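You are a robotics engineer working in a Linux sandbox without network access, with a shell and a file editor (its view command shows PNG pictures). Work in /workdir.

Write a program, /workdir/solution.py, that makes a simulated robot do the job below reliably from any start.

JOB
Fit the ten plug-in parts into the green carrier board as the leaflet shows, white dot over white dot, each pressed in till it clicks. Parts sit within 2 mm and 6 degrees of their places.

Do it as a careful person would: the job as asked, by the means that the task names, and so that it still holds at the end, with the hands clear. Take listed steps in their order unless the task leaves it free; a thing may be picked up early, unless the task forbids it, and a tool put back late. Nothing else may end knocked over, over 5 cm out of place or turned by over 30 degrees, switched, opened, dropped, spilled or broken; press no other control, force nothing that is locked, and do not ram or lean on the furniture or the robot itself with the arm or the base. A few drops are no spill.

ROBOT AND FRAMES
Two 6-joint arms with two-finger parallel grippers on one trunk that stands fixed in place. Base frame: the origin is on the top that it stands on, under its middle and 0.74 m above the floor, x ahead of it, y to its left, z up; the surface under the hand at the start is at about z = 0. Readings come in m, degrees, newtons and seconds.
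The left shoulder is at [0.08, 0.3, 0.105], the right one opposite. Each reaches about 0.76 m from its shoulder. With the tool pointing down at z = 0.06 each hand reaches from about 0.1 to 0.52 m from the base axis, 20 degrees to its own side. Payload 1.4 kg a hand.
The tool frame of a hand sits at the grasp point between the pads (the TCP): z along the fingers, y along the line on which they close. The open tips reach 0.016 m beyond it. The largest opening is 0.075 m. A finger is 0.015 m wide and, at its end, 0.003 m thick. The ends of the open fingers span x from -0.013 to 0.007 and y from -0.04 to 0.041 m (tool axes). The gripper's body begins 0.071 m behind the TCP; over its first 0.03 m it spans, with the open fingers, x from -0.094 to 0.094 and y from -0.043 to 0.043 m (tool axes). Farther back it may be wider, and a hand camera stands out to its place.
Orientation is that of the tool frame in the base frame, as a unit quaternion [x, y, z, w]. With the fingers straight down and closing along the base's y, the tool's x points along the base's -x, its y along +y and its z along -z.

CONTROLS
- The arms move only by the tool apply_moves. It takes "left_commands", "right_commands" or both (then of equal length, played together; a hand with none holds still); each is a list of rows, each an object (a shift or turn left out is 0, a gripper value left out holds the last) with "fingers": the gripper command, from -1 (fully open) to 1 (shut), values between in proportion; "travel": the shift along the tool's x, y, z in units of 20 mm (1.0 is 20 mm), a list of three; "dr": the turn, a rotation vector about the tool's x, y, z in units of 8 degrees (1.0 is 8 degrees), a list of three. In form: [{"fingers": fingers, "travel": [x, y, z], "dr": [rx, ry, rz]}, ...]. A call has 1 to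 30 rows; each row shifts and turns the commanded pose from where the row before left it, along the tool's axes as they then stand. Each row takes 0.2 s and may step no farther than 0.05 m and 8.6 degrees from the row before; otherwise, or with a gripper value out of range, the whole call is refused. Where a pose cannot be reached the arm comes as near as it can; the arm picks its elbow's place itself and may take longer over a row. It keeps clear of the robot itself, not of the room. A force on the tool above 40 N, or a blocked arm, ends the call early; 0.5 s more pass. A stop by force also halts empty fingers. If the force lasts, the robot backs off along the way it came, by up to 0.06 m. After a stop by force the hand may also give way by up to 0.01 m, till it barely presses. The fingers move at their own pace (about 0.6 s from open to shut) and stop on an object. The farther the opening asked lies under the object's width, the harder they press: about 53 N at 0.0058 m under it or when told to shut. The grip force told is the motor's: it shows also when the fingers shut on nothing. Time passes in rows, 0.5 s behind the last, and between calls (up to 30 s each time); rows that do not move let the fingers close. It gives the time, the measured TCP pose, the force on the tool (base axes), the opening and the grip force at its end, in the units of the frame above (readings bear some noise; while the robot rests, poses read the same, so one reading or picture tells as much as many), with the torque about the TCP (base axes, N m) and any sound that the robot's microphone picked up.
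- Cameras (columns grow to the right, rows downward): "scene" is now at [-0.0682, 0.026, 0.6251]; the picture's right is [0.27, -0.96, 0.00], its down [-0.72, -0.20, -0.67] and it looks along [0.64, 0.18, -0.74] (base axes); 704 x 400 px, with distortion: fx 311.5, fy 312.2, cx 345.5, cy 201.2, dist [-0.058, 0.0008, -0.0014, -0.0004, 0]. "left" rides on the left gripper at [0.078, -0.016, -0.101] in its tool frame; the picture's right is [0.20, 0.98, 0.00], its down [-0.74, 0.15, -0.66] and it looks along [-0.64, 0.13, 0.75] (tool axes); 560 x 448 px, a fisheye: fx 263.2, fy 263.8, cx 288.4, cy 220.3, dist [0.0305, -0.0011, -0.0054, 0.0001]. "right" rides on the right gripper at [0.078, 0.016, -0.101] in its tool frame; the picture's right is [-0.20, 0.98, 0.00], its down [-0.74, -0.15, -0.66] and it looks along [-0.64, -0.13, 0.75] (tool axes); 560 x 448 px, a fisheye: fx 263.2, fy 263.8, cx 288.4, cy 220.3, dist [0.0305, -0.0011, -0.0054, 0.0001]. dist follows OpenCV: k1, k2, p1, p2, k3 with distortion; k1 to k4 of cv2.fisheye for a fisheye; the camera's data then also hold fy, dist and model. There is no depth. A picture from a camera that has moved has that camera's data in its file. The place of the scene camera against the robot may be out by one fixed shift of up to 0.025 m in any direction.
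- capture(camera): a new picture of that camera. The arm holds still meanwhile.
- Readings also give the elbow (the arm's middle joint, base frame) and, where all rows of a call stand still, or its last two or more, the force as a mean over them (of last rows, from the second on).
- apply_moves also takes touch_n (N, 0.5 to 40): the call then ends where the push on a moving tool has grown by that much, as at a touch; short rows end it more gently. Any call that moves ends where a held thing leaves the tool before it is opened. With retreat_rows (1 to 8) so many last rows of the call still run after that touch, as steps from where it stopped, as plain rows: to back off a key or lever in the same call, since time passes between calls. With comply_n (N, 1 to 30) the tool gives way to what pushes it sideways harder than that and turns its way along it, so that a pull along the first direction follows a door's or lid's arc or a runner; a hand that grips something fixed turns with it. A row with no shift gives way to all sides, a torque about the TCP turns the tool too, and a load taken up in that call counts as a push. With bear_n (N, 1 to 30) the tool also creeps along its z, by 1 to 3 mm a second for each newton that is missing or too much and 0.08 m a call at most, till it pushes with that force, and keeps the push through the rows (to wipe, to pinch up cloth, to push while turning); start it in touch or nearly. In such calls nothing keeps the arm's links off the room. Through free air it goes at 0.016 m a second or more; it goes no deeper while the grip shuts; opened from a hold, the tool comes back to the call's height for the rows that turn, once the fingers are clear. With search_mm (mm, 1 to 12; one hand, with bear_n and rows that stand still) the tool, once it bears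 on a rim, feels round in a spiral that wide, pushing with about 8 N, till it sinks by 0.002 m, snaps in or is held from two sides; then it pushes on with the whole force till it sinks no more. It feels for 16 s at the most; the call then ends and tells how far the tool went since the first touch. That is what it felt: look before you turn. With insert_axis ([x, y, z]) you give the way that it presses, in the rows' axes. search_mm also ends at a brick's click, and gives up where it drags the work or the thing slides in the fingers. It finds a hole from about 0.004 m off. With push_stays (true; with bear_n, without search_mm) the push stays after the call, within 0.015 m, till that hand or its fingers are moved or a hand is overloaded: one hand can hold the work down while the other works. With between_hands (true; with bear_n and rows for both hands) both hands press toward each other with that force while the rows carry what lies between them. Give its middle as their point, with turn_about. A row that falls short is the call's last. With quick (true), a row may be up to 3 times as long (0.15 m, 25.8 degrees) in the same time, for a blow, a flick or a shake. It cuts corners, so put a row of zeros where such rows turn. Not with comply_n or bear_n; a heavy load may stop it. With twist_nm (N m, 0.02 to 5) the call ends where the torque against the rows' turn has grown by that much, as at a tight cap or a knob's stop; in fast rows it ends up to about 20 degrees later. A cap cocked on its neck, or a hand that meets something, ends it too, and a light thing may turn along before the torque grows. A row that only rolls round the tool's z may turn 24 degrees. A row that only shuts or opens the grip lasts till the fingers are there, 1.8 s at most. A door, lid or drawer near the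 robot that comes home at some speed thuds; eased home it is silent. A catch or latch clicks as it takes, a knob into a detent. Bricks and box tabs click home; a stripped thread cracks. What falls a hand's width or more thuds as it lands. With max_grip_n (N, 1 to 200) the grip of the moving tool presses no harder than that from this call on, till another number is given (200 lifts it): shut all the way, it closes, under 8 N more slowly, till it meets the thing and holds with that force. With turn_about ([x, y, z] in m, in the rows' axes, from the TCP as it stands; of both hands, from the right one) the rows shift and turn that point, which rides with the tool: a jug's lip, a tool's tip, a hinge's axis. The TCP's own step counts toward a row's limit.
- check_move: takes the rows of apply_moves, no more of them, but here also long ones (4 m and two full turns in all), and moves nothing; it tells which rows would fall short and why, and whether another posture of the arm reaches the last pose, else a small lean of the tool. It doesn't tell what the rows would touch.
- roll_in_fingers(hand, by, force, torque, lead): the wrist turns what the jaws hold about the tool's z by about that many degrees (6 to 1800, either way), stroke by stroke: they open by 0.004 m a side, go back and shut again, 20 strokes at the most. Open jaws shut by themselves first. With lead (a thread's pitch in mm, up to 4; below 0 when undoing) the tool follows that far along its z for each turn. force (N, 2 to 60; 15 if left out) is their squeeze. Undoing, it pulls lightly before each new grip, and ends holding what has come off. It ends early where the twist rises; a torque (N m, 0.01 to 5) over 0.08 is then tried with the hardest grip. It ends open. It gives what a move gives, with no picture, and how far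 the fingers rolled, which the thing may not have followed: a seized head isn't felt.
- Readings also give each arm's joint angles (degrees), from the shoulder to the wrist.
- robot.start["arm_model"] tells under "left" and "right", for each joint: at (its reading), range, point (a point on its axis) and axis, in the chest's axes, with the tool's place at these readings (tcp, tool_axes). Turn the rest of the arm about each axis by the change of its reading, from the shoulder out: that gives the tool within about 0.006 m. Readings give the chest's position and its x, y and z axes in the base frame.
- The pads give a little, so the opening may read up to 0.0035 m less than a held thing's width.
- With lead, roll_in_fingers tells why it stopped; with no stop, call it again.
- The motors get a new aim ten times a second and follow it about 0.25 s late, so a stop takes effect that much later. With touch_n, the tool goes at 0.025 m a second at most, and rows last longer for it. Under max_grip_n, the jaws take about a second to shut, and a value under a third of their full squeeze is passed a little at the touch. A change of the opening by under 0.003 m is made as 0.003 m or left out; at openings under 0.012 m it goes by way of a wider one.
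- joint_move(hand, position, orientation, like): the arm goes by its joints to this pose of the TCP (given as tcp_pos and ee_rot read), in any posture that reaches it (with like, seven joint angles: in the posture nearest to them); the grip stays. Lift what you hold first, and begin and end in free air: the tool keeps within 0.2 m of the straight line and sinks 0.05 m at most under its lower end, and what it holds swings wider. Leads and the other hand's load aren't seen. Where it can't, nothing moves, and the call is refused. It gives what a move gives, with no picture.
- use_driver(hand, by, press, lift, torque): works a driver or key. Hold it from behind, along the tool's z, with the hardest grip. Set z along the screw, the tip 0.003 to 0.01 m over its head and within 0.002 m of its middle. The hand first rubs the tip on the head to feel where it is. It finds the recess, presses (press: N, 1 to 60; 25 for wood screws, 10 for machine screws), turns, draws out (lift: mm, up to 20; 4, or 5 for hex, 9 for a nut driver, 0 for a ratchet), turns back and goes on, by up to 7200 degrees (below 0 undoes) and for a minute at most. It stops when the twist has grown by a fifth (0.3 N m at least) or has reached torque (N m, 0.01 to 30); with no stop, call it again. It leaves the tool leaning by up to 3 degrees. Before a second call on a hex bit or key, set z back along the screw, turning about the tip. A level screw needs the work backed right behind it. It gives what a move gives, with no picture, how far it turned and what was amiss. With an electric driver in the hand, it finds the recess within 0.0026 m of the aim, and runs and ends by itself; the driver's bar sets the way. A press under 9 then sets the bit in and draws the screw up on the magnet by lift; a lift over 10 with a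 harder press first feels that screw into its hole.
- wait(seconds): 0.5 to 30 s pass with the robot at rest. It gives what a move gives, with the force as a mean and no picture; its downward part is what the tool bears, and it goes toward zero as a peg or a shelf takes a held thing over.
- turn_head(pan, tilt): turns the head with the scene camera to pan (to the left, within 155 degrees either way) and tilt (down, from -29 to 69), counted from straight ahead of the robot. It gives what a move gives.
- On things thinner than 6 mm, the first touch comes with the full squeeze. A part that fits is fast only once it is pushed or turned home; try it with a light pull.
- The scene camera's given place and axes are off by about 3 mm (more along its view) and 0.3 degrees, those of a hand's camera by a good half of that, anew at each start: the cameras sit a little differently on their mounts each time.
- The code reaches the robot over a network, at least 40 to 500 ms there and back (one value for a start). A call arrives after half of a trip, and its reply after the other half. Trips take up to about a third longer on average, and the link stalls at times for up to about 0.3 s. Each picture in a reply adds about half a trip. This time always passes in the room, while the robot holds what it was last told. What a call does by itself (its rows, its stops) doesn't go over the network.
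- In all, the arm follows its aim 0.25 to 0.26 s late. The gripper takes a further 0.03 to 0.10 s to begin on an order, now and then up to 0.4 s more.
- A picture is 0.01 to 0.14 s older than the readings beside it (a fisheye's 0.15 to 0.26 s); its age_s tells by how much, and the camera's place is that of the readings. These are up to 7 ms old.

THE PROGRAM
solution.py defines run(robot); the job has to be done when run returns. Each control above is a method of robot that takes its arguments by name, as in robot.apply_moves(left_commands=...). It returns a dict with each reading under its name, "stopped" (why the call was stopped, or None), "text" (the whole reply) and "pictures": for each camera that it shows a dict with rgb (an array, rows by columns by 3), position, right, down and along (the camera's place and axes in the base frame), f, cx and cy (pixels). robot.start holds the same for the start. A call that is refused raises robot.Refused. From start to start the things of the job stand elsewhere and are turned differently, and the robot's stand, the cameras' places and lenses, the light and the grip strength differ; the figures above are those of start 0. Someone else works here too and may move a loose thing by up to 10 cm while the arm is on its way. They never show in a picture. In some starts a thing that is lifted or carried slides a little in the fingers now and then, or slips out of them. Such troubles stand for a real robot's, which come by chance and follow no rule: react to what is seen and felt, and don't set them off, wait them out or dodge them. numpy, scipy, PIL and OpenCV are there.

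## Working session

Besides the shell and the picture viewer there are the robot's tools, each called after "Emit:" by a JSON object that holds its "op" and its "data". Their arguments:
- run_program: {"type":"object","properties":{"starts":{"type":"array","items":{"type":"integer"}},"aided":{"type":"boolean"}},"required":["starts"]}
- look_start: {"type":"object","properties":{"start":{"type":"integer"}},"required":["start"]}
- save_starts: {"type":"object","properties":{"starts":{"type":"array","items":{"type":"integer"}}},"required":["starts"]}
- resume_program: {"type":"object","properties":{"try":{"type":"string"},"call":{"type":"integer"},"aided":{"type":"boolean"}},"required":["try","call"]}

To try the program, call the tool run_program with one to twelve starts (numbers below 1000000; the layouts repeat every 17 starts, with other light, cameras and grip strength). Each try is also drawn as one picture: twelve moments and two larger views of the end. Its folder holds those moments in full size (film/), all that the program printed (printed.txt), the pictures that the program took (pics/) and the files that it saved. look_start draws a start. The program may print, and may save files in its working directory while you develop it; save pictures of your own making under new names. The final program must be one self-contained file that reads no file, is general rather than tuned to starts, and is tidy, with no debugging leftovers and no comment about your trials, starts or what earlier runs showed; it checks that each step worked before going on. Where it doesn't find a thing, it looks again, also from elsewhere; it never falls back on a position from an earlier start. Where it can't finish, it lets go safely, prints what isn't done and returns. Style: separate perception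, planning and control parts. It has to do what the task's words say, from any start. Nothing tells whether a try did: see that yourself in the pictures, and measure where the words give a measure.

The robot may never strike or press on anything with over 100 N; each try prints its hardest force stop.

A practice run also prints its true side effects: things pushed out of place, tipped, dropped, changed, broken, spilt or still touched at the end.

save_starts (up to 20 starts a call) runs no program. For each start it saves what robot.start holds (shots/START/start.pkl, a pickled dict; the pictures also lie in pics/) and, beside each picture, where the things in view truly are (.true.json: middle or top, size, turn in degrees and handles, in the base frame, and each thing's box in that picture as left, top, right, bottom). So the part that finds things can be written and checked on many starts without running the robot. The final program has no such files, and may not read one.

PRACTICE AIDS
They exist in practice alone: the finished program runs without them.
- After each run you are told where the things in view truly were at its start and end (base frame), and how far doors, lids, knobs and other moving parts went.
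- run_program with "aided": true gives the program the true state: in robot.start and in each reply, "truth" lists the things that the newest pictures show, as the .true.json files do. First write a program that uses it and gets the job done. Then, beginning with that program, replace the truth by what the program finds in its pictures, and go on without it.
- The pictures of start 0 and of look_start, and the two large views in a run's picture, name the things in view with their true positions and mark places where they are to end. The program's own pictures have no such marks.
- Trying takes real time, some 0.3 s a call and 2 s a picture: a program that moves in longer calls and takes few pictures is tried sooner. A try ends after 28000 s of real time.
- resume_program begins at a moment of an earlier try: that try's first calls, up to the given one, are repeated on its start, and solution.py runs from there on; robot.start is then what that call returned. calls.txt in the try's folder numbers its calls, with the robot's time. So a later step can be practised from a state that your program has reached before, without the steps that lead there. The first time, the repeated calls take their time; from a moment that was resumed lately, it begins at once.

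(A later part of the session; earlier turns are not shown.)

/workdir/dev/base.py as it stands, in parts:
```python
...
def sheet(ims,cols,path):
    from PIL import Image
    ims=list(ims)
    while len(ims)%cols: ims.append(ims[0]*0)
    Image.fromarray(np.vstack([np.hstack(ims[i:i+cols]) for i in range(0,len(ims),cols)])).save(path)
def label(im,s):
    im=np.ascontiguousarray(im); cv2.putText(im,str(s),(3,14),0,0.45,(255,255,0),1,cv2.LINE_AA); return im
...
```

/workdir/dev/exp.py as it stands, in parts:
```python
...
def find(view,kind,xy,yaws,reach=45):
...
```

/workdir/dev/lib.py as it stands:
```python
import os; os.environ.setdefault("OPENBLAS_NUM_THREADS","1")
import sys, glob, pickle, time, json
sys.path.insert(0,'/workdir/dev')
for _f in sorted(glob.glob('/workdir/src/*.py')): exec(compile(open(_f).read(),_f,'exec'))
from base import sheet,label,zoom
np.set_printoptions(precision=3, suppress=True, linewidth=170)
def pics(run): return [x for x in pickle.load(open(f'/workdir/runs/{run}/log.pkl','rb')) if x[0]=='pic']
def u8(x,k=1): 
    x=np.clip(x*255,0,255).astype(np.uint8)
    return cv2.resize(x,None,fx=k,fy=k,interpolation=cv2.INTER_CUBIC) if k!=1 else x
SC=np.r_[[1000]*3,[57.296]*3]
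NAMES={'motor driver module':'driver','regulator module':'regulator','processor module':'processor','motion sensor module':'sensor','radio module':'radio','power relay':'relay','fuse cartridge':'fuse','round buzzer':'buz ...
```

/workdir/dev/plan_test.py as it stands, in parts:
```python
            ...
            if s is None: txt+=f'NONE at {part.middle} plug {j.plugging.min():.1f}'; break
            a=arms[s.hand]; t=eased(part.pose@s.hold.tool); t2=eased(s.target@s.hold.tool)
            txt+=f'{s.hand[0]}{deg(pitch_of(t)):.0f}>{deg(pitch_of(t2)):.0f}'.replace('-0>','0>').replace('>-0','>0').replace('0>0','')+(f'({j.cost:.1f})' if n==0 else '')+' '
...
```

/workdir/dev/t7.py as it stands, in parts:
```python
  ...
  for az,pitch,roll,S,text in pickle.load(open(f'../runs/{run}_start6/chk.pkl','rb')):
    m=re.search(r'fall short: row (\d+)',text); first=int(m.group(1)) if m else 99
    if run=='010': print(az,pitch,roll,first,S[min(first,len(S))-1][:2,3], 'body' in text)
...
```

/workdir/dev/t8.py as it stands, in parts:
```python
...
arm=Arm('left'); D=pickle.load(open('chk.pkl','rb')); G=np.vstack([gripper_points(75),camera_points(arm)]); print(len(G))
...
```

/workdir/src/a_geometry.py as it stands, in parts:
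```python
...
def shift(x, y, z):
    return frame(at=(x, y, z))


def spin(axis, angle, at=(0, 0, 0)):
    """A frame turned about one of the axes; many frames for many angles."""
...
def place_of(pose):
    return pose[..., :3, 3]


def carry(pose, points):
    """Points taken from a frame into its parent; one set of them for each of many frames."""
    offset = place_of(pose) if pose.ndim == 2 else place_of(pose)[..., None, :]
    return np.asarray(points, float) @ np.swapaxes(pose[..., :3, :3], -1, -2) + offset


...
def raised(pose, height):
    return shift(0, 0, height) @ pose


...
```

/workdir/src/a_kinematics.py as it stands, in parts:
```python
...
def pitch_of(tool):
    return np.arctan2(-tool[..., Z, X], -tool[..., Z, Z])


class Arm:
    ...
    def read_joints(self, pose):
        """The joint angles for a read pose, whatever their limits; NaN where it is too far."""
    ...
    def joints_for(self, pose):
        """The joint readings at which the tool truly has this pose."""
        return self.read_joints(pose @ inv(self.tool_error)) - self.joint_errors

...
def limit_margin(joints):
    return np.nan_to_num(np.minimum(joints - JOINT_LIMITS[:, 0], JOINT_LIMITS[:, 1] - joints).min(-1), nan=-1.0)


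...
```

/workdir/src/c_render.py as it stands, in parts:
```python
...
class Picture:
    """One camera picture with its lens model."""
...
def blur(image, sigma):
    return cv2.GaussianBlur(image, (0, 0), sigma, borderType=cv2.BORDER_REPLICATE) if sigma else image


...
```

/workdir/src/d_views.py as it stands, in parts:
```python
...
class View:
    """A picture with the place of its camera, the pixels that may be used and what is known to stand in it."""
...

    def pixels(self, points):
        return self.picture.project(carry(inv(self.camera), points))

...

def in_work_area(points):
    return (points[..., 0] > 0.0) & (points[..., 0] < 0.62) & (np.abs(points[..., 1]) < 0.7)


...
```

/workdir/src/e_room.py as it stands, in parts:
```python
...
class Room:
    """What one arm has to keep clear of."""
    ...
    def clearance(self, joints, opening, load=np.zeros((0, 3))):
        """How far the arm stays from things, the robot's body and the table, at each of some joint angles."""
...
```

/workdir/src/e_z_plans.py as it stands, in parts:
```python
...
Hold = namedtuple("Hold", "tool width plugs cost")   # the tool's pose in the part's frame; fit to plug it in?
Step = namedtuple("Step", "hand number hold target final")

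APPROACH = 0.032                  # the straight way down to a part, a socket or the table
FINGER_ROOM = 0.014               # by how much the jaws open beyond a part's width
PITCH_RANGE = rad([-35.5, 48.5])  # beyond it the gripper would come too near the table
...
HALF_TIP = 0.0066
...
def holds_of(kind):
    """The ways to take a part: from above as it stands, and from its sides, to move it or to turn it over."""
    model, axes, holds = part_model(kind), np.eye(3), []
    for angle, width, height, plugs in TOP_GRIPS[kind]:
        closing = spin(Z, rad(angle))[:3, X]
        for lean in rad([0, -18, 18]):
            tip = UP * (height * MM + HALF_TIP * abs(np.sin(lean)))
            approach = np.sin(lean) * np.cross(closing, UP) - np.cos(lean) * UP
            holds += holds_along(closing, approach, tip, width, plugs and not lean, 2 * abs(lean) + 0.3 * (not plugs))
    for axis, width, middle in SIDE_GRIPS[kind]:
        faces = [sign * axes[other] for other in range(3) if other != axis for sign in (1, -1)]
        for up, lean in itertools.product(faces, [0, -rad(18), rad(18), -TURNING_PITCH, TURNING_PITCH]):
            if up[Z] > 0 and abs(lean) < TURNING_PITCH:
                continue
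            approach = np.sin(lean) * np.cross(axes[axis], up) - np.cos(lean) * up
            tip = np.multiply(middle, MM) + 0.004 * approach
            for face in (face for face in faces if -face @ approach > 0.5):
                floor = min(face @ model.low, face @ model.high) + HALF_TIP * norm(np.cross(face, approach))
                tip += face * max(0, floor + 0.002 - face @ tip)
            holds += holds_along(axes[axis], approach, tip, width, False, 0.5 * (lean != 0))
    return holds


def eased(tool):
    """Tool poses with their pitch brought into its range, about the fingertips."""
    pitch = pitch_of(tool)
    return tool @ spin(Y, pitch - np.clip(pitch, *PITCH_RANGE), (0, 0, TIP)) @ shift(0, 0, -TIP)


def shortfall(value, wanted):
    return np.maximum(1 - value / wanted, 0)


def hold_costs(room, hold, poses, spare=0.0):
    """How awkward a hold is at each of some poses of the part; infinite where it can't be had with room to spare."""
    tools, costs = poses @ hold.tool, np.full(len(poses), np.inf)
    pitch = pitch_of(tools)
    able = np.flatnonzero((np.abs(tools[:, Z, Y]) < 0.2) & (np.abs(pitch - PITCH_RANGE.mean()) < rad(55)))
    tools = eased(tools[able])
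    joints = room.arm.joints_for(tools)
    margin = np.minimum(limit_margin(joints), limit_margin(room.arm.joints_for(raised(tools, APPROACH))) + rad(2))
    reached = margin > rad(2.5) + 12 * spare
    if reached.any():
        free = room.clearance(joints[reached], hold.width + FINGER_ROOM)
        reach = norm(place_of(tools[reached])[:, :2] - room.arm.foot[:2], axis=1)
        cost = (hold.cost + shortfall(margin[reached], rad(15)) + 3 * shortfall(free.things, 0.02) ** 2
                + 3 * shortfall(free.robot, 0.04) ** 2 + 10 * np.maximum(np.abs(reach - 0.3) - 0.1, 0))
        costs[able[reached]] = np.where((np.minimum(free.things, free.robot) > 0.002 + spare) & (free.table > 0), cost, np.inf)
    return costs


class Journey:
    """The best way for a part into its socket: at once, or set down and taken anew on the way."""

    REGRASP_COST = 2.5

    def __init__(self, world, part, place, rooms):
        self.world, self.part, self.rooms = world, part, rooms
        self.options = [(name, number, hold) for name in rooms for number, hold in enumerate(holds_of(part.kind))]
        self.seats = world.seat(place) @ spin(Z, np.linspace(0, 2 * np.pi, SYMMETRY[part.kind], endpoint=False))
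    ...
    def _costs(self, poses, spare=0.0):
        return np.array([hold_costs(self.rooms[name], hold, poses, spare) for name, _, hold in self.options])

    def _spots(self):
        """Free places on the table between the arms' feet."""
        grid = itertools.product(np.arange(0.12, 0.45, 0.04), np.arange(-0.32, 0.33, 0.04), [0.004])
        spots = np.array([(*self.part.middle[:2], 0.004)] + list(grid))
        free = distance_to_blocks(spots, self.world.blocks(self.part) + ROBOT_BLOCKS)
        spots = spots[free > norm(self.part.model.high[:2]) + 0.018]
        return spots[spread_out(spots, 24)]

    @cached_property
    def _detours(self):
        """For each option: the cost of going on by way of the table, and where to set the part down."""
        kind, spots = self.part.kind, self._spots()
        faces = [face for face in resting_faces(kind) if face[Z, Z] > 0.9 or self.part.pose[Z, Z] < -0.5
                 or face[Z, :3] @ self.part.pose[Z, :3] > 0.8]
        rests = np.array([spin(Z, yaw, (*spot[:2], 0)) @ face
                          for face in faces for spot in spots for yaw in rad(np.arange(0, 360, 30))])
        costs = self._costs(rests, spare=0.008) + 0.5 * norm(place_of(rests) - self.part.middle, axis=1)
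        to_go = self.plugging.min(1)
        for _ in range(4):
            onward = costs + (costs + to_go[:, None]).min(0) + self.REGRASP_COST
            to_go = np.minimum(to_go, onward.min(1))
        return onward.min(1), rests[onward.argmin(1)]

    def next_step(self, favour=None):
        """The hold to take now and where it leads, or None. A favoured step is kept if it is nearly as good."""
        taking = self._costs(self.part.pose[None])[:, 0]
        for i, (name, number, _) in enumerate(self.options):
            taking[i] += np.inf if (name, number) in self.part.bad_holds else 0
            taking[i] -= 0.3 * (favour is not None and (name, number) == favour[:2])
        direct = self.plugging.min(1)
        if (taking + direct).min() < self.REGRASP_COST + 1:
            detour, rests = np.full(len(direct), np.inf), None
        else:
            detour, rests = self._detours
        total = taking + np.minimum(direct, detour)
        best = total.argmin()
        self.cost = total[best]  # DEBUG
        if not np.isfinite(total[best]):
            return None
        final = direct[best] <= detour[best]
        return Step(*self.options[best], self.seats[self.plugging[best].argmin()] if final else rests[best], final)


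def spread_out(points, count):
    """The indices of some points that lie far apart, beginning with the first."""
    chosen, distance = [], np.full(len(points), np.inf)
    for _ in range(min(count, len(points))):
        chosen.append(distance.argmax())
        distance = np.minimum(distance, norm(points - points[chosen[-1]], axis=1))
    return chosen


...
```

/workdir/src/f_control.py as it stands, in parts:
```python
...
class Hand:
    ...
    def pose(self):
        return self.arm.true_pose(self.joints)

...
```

```bash
cd /workdir/dev; cat t8.py; cat > t10.py <<'EOF'
from truth import *
import re
D=pickle.load(open('chk.pkl','rb')); arm=Arm('left'); room=Room(arm,[],[])
for az,z,roll,S,text in D:
    m=re.search(r'row (\d+)',text) if 'fall short' in text else None
    q=arm.read_joints(np.array(S)); c=room.clearance(np.nan_to_num(q),0.075).robot
    n=int(m.group(1))-1 if m else len(S)-1
    r=norm(S[n][:2,3]-arm.foot[:2])
    print(az,z,roll,'FAIL' if m else 'ok  ','xy',S[n][:2,3],'r',round(r,3),'model clr',(c[max(n-1,0):n+1]*1000).round(0),'lim',round(deg(limit_margin(q[n]))),text[text.find('row'):][:110].replace('\n',' ') if m else '')
EOF
python t10.py
```

```text
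from lib import *
arm=Arm('left'); D=pickle.load(open('chk.pkl','rb')); G=np.vstack([gripper_points(75),camera_points(arm)]); print(len(G))
out=[]
for S,first,text in D:
    def cl(M):
        q=arm.read_joints(M); P=carry(M,G); sh,el,wr,ro,to=arm.links(q); mot=np.array([wr[:3,3],ro[:3,3],carry(ro,(0,0,0.045))])
        rods=ROBOT_RODS+[(sh[:3,3],el[:3,3],0.04)]
        c=[distance_to_blocks(P,ROBOT_BLOCKS)]+[distance_to_rod(P,*r) for r in rods]+[distance_to_rod(mot,*r)-0.045 for r in rods]
        return round(min(c)*1000),int(np.argmin(c))
    if first==99: out.append(('free',min(cl(M) for M in S[4:]))); continue
    out.append(('hit' if first>5 else 'hit0',cl(S[first-1]),S[first-1][:3,3]))
for k in range(11):
    print(k,'hit',sorted(o[1][0] for o in out if o[1][1]==k and o[0]=='hit'),'hit0',sorted(o[1][0] for o in out if o[1][1]==k and o[0]=='hit0'),'free',sorted(o[1][0] for o in out if o[1][1]==k and o[0]=='free'))
for i,o in enumerate(out):
    if o[0]!='free' and o[1][0]>8: print(i,o)Traceback (most recent call last):
  File "/workdir/dev/t10.py", line 4, in <module>
    for az,z,roll,S,text in D:
        ^^^^^^^^^^^^^^^^
ValueError: not enough values to unpack (expected 5, got 3)
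```

```bash
cd /workdir/dev; cat t7.py; cat > t10.py <<'EOF'
from truth import *
import re
D=pickle.load(open('chk.pkl','rb')); arm=Arm('left'); room=Room(arm,[],[])
print(len(D))
for i,(S,first,text) in enumerate(D):
    q=arm.read_joints(np.array(S)); c=room.clearance(np.nan_to_num(q),0.075).robot
    n=first-1 if first<99 else len(S)-1
    r=norm(S[n][:2,3]-arm.foot[:2])
    if i%3==0: print(i,'FAIL' if first<99 else 'ok  ',n,'xyz',S[n][:3,3],'r',round(r,3),'roll',round(deg(q[n][5])),'model clr',(c[max(n-1,0):n+1]*1000).round(0),'lim',round(deg(limit_margin(q[n]))),text[text.find('row'):][:130].replace('\n',' ') if first<99 else '')
EOF
python t10.py
```

```text
from lib import *
import re
arm=Arm('left'); D=[]
for run in ('009','010'):
  for az,pitch,roll,S,text in pickle.load(open(f'../runs/{run}_start6/chk.pkl','rb')):
    m=re.search(r'fall short: row (\d+)',text); first=int(m.group(1)) if m else 99
    if run=='010': print(az,pitch,roll,first,S[min(first,len(S))-1][:2,3], 'body' in text)
    D.append((S,first,text))
pickle.dump(D,open('chk.pkl','wb'))
140
0 FAIL 19 xyz [0.16  0.3   0.026] r 0.1 roll -98 model clr [8. 2.] lim 12 row 20, 21, 22, 23, 24, 25, 26, 27 (row 20: the arm would meet the robot's body; short by 0.004 m and 0.0 degrees; no clear postur
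3 FAIL 24 xyz [0.13  0.3   0.026] r 0.07 roll -36 model clr [ -9. -14.] lim 19 row 25, 26, 27 (row 25: the arm would meet the robot's body; short by 0.003 m and 0.0 degrees; no clear posture reaches the last p
6 ok   26 xyz [0.118 0.3   0.026] r 0.058 roll 17 model clr [-4. -8.] lim 20 
9 FAIL 21 xyz [0.148 0.3   0.026] r 0.088 roll 76 model clr [ -5. -11.] lim 15 row 22, 23, 24, 25, 26, 27 (row 22: the arm would meet the robot's body; short by 0.008 m and 0.0 degrees; no clear posture reache
12 FAIL 18 xyz [0.166 0.3   0.026] r 0.106 roll -72 model clr [6. 1.] lim 21 row 19, 20, 21, 22, 23, 24, 25, 26, 27 (row 19: the arm would meet the robot's body; short by 0.007 m and 0.0 degrees; no clear po
15 FAIL 14 xyz [0.19  0.3   0.026] r 0.13 roll -18 model clr [12.  7.] lim 26 row 15, 16, 17, 18, 19, 20, 21, 22, 23, 24, 25, 26, 27 (row 15: the arm would meet the robot's body; short by 0.003 m and 0.0 degr
18 FAIL 23 xyz [0.136 0.3   0.026] r 0.076 roll 33 model clr [ -6. -11.] lim 22 row 24, 25, 26, 27 (row 24: the arm would meet the robot's body; short by 0.006 m and 0.0 degrees; no clear posture reaches the la
21 FAIL 16 xyz [0.178 0.3   0.026] r 0.118 roll 95 model clr [10.  4.] lim 19 row 17, 18, 19, 20, 21, 22, 23, 24, 25, 26, 27 (row 17: the arm would meet the robot's body; short by 0.004 m and 0.0 degrees; no 
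24 FAIL 16 xyz [0.178 0.3   0.026] r 0.118 roll -50 model clr [ 2. -4.] lim 27 row 17, 18, 19, 20, 21, 22, 23, 24, 25, 26, 27 (row 17: the arm would meet the robot's body; short by 0.006 m and 0.0 degrees; no 
27 FAIL 10 xyz [0.214 0.3   0.026] r 0.154 roll 0 model clr [11.  5.] lim 34 row 11, 12, 13, 14, 15, 16, 17, 18, 19, 20, 21, 22, 23, 24, 25, 26, 27 (row 11: the arm would meet the robot's body; short by 0.00
30 FAIL 16 xyz [0.178 0.3   0.026] r 0.118 roll 50 model clr [ 2. -4.] lim 27 row 17, 18, 19, 20, 21, 22, 23, 24, 25, 26, 27 (row 17: the arm would meet the robot's body; short by 0.006 m and 0.0 degrees; no 
33 FAIL 11 xyz [0.208 0.3   0.026] r 0.148 roll -83 model clr [7. 2.] lim 15 row 12, 13, 14, 15, 16, 17, 18, 19, 20, 21, 22, 23, 24, 25, 26, 27 (row 12: the arm would meet the robot's body; short by 0.003 m 
36 FAIL 8 xyz [0.226 0.3   0.026] r 0.166 roll -32 model clr [17. 12.] lim 23 row 9, 10, 11, 12, 13, 14, 15, 16, 17, 18, 19, 20, 21, 22, 23, 24, 25, 26, 27 (row 9: the arm would meet the robot's body; short b
39 FAIL 9 xyz [0.22  0.3   0.026] r 0.16 roll 16 model clr [13.  9.] lim 24 row 10, 11, 12, 13, 14, 15, 16, 17, 18, 19, 20, 21, 22, 23, 24, 25, 26, 27 (row 10: the arm would meet the robot's body; short by 
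42 FAIL 13 xyz [0.196 0.3   0.026] r 0.136 roll 61 model clr [6. 1.] lim 16 row 14, 15, 16, 17, 18, 19, 20, 21, 22, 23, 24, 25, 26, 27 (row 14: the arm would meet the robot's body; short by 0.004 m and 0.0 
45 FAIL 4 xyz [0.06  0.11  0.026] r 0.19 roll -66 model clr [ 33. -47.] lim 12 row 5, 6, 7, 8, 9, 10, 11, 12, 13, 14, 15, 16, 17, 18, 19, 20, 21, 22, 23, 24, 25, 26, 27 (row 5: the arm would meet the robot's b
48 FAIL 4 xyz [0.06  0.11  0.026] r 0.19 roll 34 model clr [50.  0.] lim 13 row 5, 6, 7, 8, 9, 10, 15, 16, 17, 18, 19, 20, 21, 22, 23, 24, 25, 26, 27 (row 5: the arm would meet the robot's body; short by 0.
51 FAIL 4 xyz [0.06  0.11  0.026] r 0.19 roll -64 model clr [ 35. -38.] lim 24 row 5, 6, 7, 8, 9, 10, 11, 12, 13, 14, 15, 16, 17, 18, 19, 20, 21, 22, 23, 24, 25, 26, 27 (row 5: the arm would meet the robot's b
54 FAIL 14 xyz [0.06  0.17  0.026] r 0.13 roll 31 model clr [-1. -3.] lim 25 row 15, 16, 17, 18, 19, 20, 21, 22, 23, 24, 25, 26, 27 (row 15: the arm would meet the robot's body; short by 0.006 m and 0.0 degr
57 FAIL 4 xyz [0.06  0.11  0.026] r 0.19 roll -61 model clr [ 38. -26.] lim 35 row 5, 6, 7, 8, 9, 10, 11, 12, 13, 14, 15, 16, 17, 18, 19, 20, 21, 22, 23, 24, 25, 26, 27 (row 5: the arm would meet the robot's b
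60 FAIL 14 xyz [0.06  0.17  0.026] r 0.13 roll 29 model clr [-4. -8.] lim 31 row 15, 16, 17, 18, 19, 20, 21, 22, 23, 24, 25, 26, 27 (row 15: the arm would meet the robot's body; short by 0.006 m and 0.0 degr
63 FAIL 5 xyz [0.06  0.116 0.026] r 0.184 roll -57 model clr [ 5. 10.] lim 22 row 6, 7, 8, 9, 10, 11, 12, 13, 14, 15, 16, 17, 18, 19, 20, 21, 22, 23, 24, 25, 26, 27 (row 6: the arm would meet the robot's body
66 FAIL 12 xyz [0.06  0.158 0.026] r 0.142 roll 26 model clr [ 3. -1.] lim 21 row 13, 14, 15, 16, 17, 18, 19, 20, 21, 22, 23, 24, 25, 26, 27 (row 13: the arm would meet the robot's body; short by 0.006 m and 
69 FAIL 12 xyz [0.148 0.2   0.026] r 0.133 roll -49 model clr [ 7. -0.] lim 30 row 13, 14, 15, 16, 17, 18, 19, 20, 21, 22, 23, 24, 25, 26, 27, 28, 29 (row 13: the arm would meet the robot's body; short by 0.00
72 FAIL 15 xyz [0.121 0.2   0.026] r 0.117 roll 47 model clr [ 1. -4.] lim 27 row 16, 17, 18, 19, 20, 21, 22, 23, 24, 25, 26, 27, 28, 29 (row 16: the arm would meet the robot's body; short by 0.01 m and 4.0 d
75 FAIL 17 xyz [0.103 0.2   0.09 ] r 0.109 roll -46 model clr [ 2. -2.] lim 12 row 18, 19, 20, 21, 22, 23, 24, 25, 26, 27, 28, 29 (row 18: the arm would meet the robot's body; short by 0.008 m and 4.0 degrees;
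78 FAIL 17 xyz [0.103 0.2   0.09 ] r 0.109 roll 46 model clr [ 2. -2.] lim 12 row 18, 19, 20, 21, 22, 23, 24, 25, 26, 27, 28, 29 (row 18: the arm would meet the robot's body; short by 0.01 m and 4.0 degrees; 
81 FAIL 16 xyz [0.112 0.15  0.026] r 0.159 roll -51 model clr [6. 5.] lim 33 row 17, 18, 19, 20, 21, 22, 23, 24, 25, 26, 27, 28, 29 (row 17: the arm would meet the robot's body; short by 0.005 m and 2.0 degr
84 FAIL 20 xyz [0.076 0.15  0.026] r 0.151 roll 50 model clr [-2. -2.] lim 33 row 21, 22, 23, 24, 25, 26, 27, 28, 29 (row 21: the arm would meet the robot's body; short by 0.01 m and 4.0 degrees; another post
87 ok   28 xyz [0.004 0.15  0.09 ] r 0.16 roll -51 model clr [40. 43.] lim 17 
90 ok   28 xyz [0.004 0.15  0.09 ] r 0.16 roll 51 model clr [40. 37.] lim 17 
93 FAIL 20 xyz [0.076 0.1   0.026] r 0.201 roll -53 model clr [  2. -11.] lim 35 row 21, 22, 23, 24, 25, 26, 27, 28, 29 (row 21: the arm would meet the robot's body; short by 0.009 m and 3.0 degrees; no clear po
96 FAIL 25 xyz [0.031 0.1   0.026] r 0.202 roll 53 model clr [-3. -7.] lim 35 row 26, 27, 28, 29 (row 26: the arm would meet the robot's body; short by 0.004 m and 1.0 degrees; no clear posture reaches the la
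99 FAIL 23 xyz [0.049 0.1   0.09 ] r 0.2 roll -53 model clr [ -7. -17.] lim 20 row 24, 25, 26, 27, 28, 29 (row 24: the arm would meet the robot's body; short by 0.012 m and 3.0 degrees; no clear posture reache
102 ok   28 xyz [0.004 0.1   0.09 ] r 0.208 roll 53 model clr [ 2. -2.] lim 20 
105 FAIL 15 xyz [0.121 0.05  0.026] r 0.257 roll -55 model clr [ -4. -11.] lim 35 row 16, 17, 18, 19, 20, 21, 22, 23, 24, 25, 26, 27, 28, 29 (row 16: the arm would meet the robot's body; short by 0.006 m and 1.0 
108 FAIL 20 xyz [0.076 0.05  0.026] r 0.251 roll 55 model clr [10. -1.] lim 36 row 21, 22, 23, 24, 25, 26, 27, 28, 29 (row 21: the arm would meet the robot's body; short by 0.003 m and 1.0 degrees; no clear po
111 FAIL 20 xyz [0.076 0.05  0.09 ] r 0.251 roll -55 model clr [ 2. -7.] lim 21 row 21, 22, 23, 24, 25, 26, 27, 28, 29 (row 21: the arm would meet the robot's body; short by 0.009 m and 2.0 degrees; no clear po
114 FAIL 23 xyz [0.049 0.05  0.09 ] r 0.25 roll 55 model clr [ 2. -7.] lim 21 row 24, 25, 26, 27, 28, 29 (row 24: the arm would meet the robot's body; short by 0.007 m and 2.0 degrees; no clear posture reache
117 FAIL 14 xyz [0.13  0.    0.026] r 0.308 roll -56 model clr [ 7. -3.] lim 33 row 15, 16, 17, 18, 19, 20, 21, 22, 23, 24, 25, 26, 27, 28, 29 (row 15: the arm would meet the robot's body; short by 0.012 m and 
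120 FAIL 17 xyz [0.103 0.    0.026] r 0.303 roll 56 model clr [8. 2.] lim 33 row 18, 19, 20, 21, 22, 23, 24, 25, 26, 27, 28, 29 (row 18: the arm would meet the robot's body; short by 0.003 m and 1.0 degrees;
123 FAIL 17 xyz [0.103 0.    0.09 ] r 0.303 roll -56 model clr [ 5. -5.] lim 19 row 18, 19, 20, 21, 22, 23, 24, 25, 26, 27, 28, 29 (row 18: the arm would meet the robot's body; short by 0.012 m and 2.0 degrees;
126 FAIL 20 xyz [0.076 0.    0.09 ] r 0.3 roll 56 model clr [ -4. -12.] lim 19 row 21, 22, 23, 24, 25, 26, 27, 28, 29 (row 21: the arm would meet the robot's body; short by 0.006 m and 1.0 degrees; no clear po
129 FAIL 19 xyz [ 0.085 -0.06   0.026] r 0.361 roll -57 model clr [ 2. -6.] lim 29 row 20, 21, 22, 23, 24, 25, 26, 27, 28, 29 (row 20: the arm would meet the robot's body; short by 0.012 m and 2.0 degrees; no clea
132 FAIL 25 xyz [ 0.031 -0.06   0.026] r 0.361 roll 57 model clr [-21. -19.] lim 29 row 26, 27, 28, 29 (row 26: the arm would meet the robot's body; short by 0.005 m and 1.0 degrees; no clear posture reaches the la
135 FAIL 23 xyz [ 0.049 -0.06   0.09 ] r 0.36 roll -57 model clr [-2. -8.] lim 15 row 24, 25, 26, 27, 28, 29 (row 24: the arm would meet the robot's body; short by 0.005 m and 1.0 degrees; no clear posture reache
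138 FAIL 25 xyz [ 0.031 -0.06   0.09 ] r 0.361 roll 57 model clr [-22. -23.] lim 15 row 26, 27, 28, 29 (row 26: the arm would meet the robot's body; short by 0.012 m and 2.0 degrees; no clear posture reaches the la
```

```bash
cd /workdir; python - <<'EOF'
p='/workdir/src/e_z_plans.py'; s=open(p).read()
s=s.replace('''Step = namedtuple("Step", "hand number hold target final")''','''Step = namedtuple("Step", "hand number hold grasp target final")''')
s=s.replace('''FINGER_ROOM = 0.014               # by how much the jaws open beyond a part's width''','''FINGER_ROOM = 0.008               # by how much the jaws open beyond a part's width, at the least''')
s=s.replace("width, False, 0.5 * (lean != 0))","width, False, 3.5 * lean ** 2)")
old=s[s.index("def hold_costs"):s.index("class Journey")]
new='''def canted(tool, width, side):
    """A tool pose that leans sideways as far as a part of this width allows."""
    angle = np.arcsin(min(0.005 / width, 0.22))
    lowest = carry(tool, (0, 0, TIP))[Z] - HALF_TIP * abs(tool[Z, X])
    rise = (width / 2 + FINGER_ROOM) * np.sin(angle) - (lowest - 0.001) * (lowest < 0.006)
    return raised(tool @ spin(X, side * angle, (0, 0, TIP)) @ shift(0, 0, -TIP), rise)


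def usable(tools):
    """Which tool poses close about level and come from above."""
    return (np.abs(tools[:, Z, Y]) < 0.25) & (np.abs(pitch_of(tools) - PITCH_RANGE.mean()) < rad(55))


def hold_costs(room, hold, tools, spare=0.0):
    """How awkward each of some tool poses is; infinite where it can't be had with room to spare."""
    costs, able = np.full(len(tools), np.inf), np.flatnonzero(usable(tools))
    tools = eased(tools[able])
    joints = room.arm.joints_for(tools)
    margin = np.minimum(limit_margin(joints), limit_margin(room.arm.joints_for(raised(tools, APPROACH))) + rad(2))
    reached = margin > rad(2.5) + 12 * spare
    if reached.any():
        free = room.clearance(joints[reached], hold.width + FINGER_ROOM)
        reach = norm(place_of(tools[reached])[:, :2] - room.arm.foot[:2], axis=1)
        cost = (hold.cost + shortfall(margin[reached], rad(15)) + 3 * shortfall(free.things, 0.02) ** 2
                + 3 * shortfall(free.robot, 0.04) ** 2 + 10 * np.maximum(np.abs(reach - 0.3) - 0.1, 0))
        clear = (np.minimum(free.things, free.robot) > 0.002 + spare) & (free.table > -0.001)
        costs[able[reached]] = np.where(clear, cost, np.inf)
    return costs


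'''
s=s.replace(old,new)
s=s.replace("hold_costs(self.rooms[name], hold, poses, spare)","hold_costs(self.rooms[name], hold, poses @ hold.tool, spare)")
old=s[s.index("    def next_step"):s.index("def spread_out")]
new='''    def _taking(self, name, number, hold):
        """The cost and the tool's pose for taking the part where it is."""
        tool = self.part.pose @ hold.tool
        if (name, number) in self.part.bad_holds or not usable(tool[None])[0]:
            return np.inf, tool
        tools = np.array([eased(tool)] + [canted(eased(tool), hold.width, side) for side in (-1, 1)])
        costs = hold_costs(self.rooms[name], hold, tools) + (0, 3, 3)
        return costs.min(), tools[costs.argmin()]

    def next_step(self, favour=None):
        """The hold to take now and where it leads, or None. A favoured step is kept if it is nearly as good."""
        taking, grasps = zip(*(self._taking(*option) for option in self.options))
        taking = np.array(taking) - [0.3 * (favour is not None and favour[:2] == option[:2]) for option in self.options]
        direct = self.plugging.min(1)
        if (taking + direct).min() < self.REGRASP_COST + 1:
            detour, rests = np.full(len(direct), np.inf), None
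        else:
            detour, rests = self._detours
        total = taking + np.minimum(direct, detour)
        best = total.argmin()
        self.cost = total[best]  # DEBUG
        if not np.isfinite(total[best]):
            return None
        final = direct[best] <= detour[best]
        return Step(*self.options[best], grasps[best], self.seats[self.plugging[best].argmin()] if final else rests[best], final)


'''
s=s.replace(old,new)
open(p,'w').write(s)
p='/workdir/dev/plan_test.py'; s=open(p).read()
s=s.replace("t=eased(part.pose@s.hold.tool);","t=s.grasp; txt+='C' if abs(t[2,1])>0.05 else '';")
open(p,'w').write(s)
EOF
cd dev; timeout 550 python plan_test.py "range(17)"
```

```text
start 0 board [0.309 0.198 0.018] -90 10 parts
    driv:l(0.7)  | driv:l(0.5)  | driv:l(0.6)  | regu:Cl(7.8)  | proc:l(1.9)  | sens:l(1.0)  | radi:l(2.5)  | buzz:l(2.3)  | rela:l-36>48(9.7) l  | fuse:l(9.8) l-36>48 l  5.1
start 1 board [0.285 0.001 0.018] -90 10 parts
    driv:l(0.7)  | driv:l(3.7)  | driv:r(0.6)  | regu:r-18>-18(6.3) r  | proc:r(5.0) l  | sens:r(1.0)  | radi:r(5.2) r  | buzz:r(1.1)  | rela:r-36>48(6.1) r  | fuse:l18>18(10.4) l-36>48 l  6.4
start 2 board [0.304 0.277 0.018] -90 10 parts
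    driv:l(0.5)  | driv:l(2.5)  | driv:l(0.7)  | regu:l(2.1)  | proc:l(2.8)  | sens:l(0.6)  | radi:l(1.9)  | buzz:l(1.0)  | rela:l-36>48(6.3) l  | fuse:l48>-36(8.2) l  3.0
start 3 board [0.307 0.114 0.018] -90 9 parts
    driv:l(0.5)  | driv:l(0.8)  | driv:r(3.4) l  | regu:l(1.8)  | proc:l(3.9)  | sens:l(2.8)  | radi:l(1.9)  | buzz:l(0.9)  | rela:l(8.6) r-36>48 l  | fuse:missing 4.0
start 4 board [0.33  0.102 0.018] -90 10 parts
    driv:l(1.6)  | driv:l(1.5)  | driv:r(3.4) l  | regu:r(4.8) l  | proc:l(2.3)  | sens:l(0.6)  | radi:r(5.0)  | buzz:r(1.0)  | rela:l(12.0) r48>-36 l  | fuse:l(10.8) l48>-36 l  7.0
start 5 board [0.319 0.11  0.018] -90 10 parts
    driv:Cl(4.2)  | driv:Cl(4.1)  | driv:r(3.4) l  | regu:l18>18(6.0) l  | proc:l(2.0)  | sens:l(0.6)  | radi:l18>18(6.2) l  | buzz:r(1.0)  | rela:r-36>48(6.7) l  | fuse:r48>-36(7.1) l  5.6
start 6 board [ 0.332 -0.019  0.018] -90 10 parts
    driv:r(5.2) l  | driv:l(1.4)  | driv:r(0.9)  | regu:l-18>-18(9.5) r  | proc:l(1.9)  | sens:l(1.3)  | radi:r(3.4)  | buzz:r(1.1)  | rela:r-36>48(6.5) l  | fuse:l(9.1) l-36>48 l  5.2
start 7 board [ 0.299 -0.007  0.018] -90 10 parts
    driv:l(0.5)  | driv:l(3.7)  | driv:r(0.6)  | regu:l(4.3) r  | proc:r(2.6)  | sens:l(0.9)  | radi:r(2.3)  | buzz:r(0.9)  | rela:r(8.6) r-36>48 r  | fuse:l(9.4) l48>-36 l  5.9
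start 8 board [0.309 0.299 0.018] -90 10 parts
    driv:l(0.5)  | driv:l(0.8)  | driv:l(0.5)  | regu:l(2.9)  | proc:l(2.0)  | sens:l(0.6)  | radi:l(3.8)  | buzz:l(0.9)  | rela:r-36>48(6.0) l  | fuse:l48>-36(6.9) l  3.5
start 9 board [0.306 0.078 0.018] -90 10 parts
    driv:l(1.0)  | driv:l(0.5)  | driv:r(3.3) l  | regu:l(5.8) l  | proc:l(1.9)  | sens:l(0.6)  | radi:l(3.1)  | buzz:r(0.9)  | rela:r48>-36(6.2) l  | fuse:l(9.1) l-36>48 l  5.2
start 10 board [0.328 0.006 0.018] -90 10 parts
    driv:l(0.5)  | driv:l(0.9)  | driv:r(1.7)  | regu:l(4.5) r  | proc:r(4.7) l  | sens:r18>18(5.3) r  | radi:r(1.9)  | buzz:r(1.2)  | rela:r48>-36(6.7) r  | fuse:r48>-36(7.2) r  4.9
start 11 board [0.26  0.105 0.018] -90 9 parts
    driv:l(3.2)  | driv:r(3.3) l  | driver:missing | regu:Cr49>48(14.9) l  | proc:l(3.4)  | sens:l(0.7)  | radi:l(3.3)  | buzz:r(0.9)  | rela:l(8.5) l48>-36 l  | fuse:l-36>48(7.8) l  5.1
start 12 board [ 0.301 -0.053  0.018] -90 10 parts
    driv:r(1.4)  | driv:r18>18(4.8) r  | driv:r(0.5)  | regu:l(4.7) r  | proc:r(4.4) r  | sens:r(1.1)  | radi:r(4.6) r  | buzz:r(0.9)  | rela:r-18>-18(11.1) r-36>48 r  | fuse:l48>-36(7.2) l  6.2
start 13 board [0.32  0.157 0.018] -90 10 parts
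    driv:l(0.5)  | driv:l(0.5)  | driv:l(1.5)  | regu:l(1.9)  | proc:l(5.9) l  | sens:l(2.3)  | radi:r(5.8) l  | buzz:r(1.8)  | rela:NONE at [0.308 0.272 0.009] plug 0.4 | fuse:l(9.8) l48>-36 l  5.0
start 14 board [0.3   0.09  0.018] -90 10 parts
    driv:l(3.2)  | driv:l(0.5)  | driv:r(3.3) l  | regu:l(5.2) l  | proc:r(4.7) l  | sens:l(1.1)  | radi:r(2.7)  | buzz:r(0.9)  | rela:l48>-36(6.5) l  | fuse:l-36>48(6.5) l  4.8
start 15 board [ 0.317 -0.024  0.018] -90 10 parts
    driv:l(0.6)  | driv:l(1.7)  | driv:r(0.6)  | regu:l(4.9) r  | proc:r38>38(10.2) l  | sens:Cl(5.2)  | radi:r(1.9)  | buzz:r(0.9)  | rela:r48>-36(6.8) r  | fuse:l-36>48(6.5) l  4.6
start 16 board [0.317 0.074 0.018] -90 10 parts
    driv:l(0.5)  | driv:Cl(4.4)  | driv:r(3.2) l  | regu:l(2.3)  | proc:r(4.6) l  | sens:l(1.0)  | radi:r(2.3)  | buzz:r(1.0)  | rela:l(8.6) r-36>48 l  | fuse:r18>18(11.8) r-36>48 l  6.4
```

```bash
cd /workdir; python - <<'EOF'
p='/workdir/src/d_views.py'; s=open(p).read()
s=s.replace('''    def pixels(self, points):''','''    @cached_property
    def contrast(self):
        """For each pixel, its colour as a multiple of the table's colour round about."""
        smooth, table = blur(self.picture.rgb, 0.7) + 0.02, self.light + 0.02
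        for tint, darkest, sigma in ((0.16, 0.35, 6), (0.1, 0.7, 3)):
            weight = (table_like(smooth / table, tint, darkest) & self.usable).astype(np.float32)
            weight = cv2.erode(weight, np.ones((3, 3)))[::4, ::4, None].repeat(3, -1)
            known = blur(smooth[::4, ::4] * weight, sigma) + 1e-3 * (self.light + 0.02)
            table = cv2.resize(known / (blur(weight, sigma) + 1e-3), self.picture.size)
        return smooth / table

    @cached_property
    def bare(self):
        """Which pixels show the bare table."""
        return table_like(self.contrast, 0.13, 0.55) & self.usable

    def pixels(self, points):''')
s=s.replace('''def in_work_area''','''def table_like(contrast, tint, darkest):
    logs = np.log(contrast)
    return ((np.hypot(logs[..., 0] - logs[..., 1], logs[..., 2] - logs[..., 1]) < tint)
            & (contrast[..., 1] > darkest) & (contrast[..., 1] < 1.6))


def in_work_area''')
open(p,'w').write(s)
EOF
cd dev; cat > t11.py <<'EOF'
from truth import *
ims=[]
for st in eval(sys.argv[1]):
    s=pickle.load(open(f'../shots/{st}/start.pkl','rb')); pic=Picture(s['pictures']['scene']); v=View(pic,pic.given,pic.valid)
    t=time.time(); m=v.bare; print(time.time()-t)
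    im=u8(v.contrast*0.5); im[m]=(im[m]*0.5+np.array([0,60,120])).astype(np.uint8); ims.append(label(im,st))
sheet(ims,2,'../pics/f.png')
EOF
python t11.py "(0,1,2,3,4,5,8,11)"
```

```text
0.018247365951538086
0.012197017669677734
0.01157069206237793
0.011888980865478516
0.012209177017211914
0.011829853057861328
0.011530160903930664
0.01157379150390625
```

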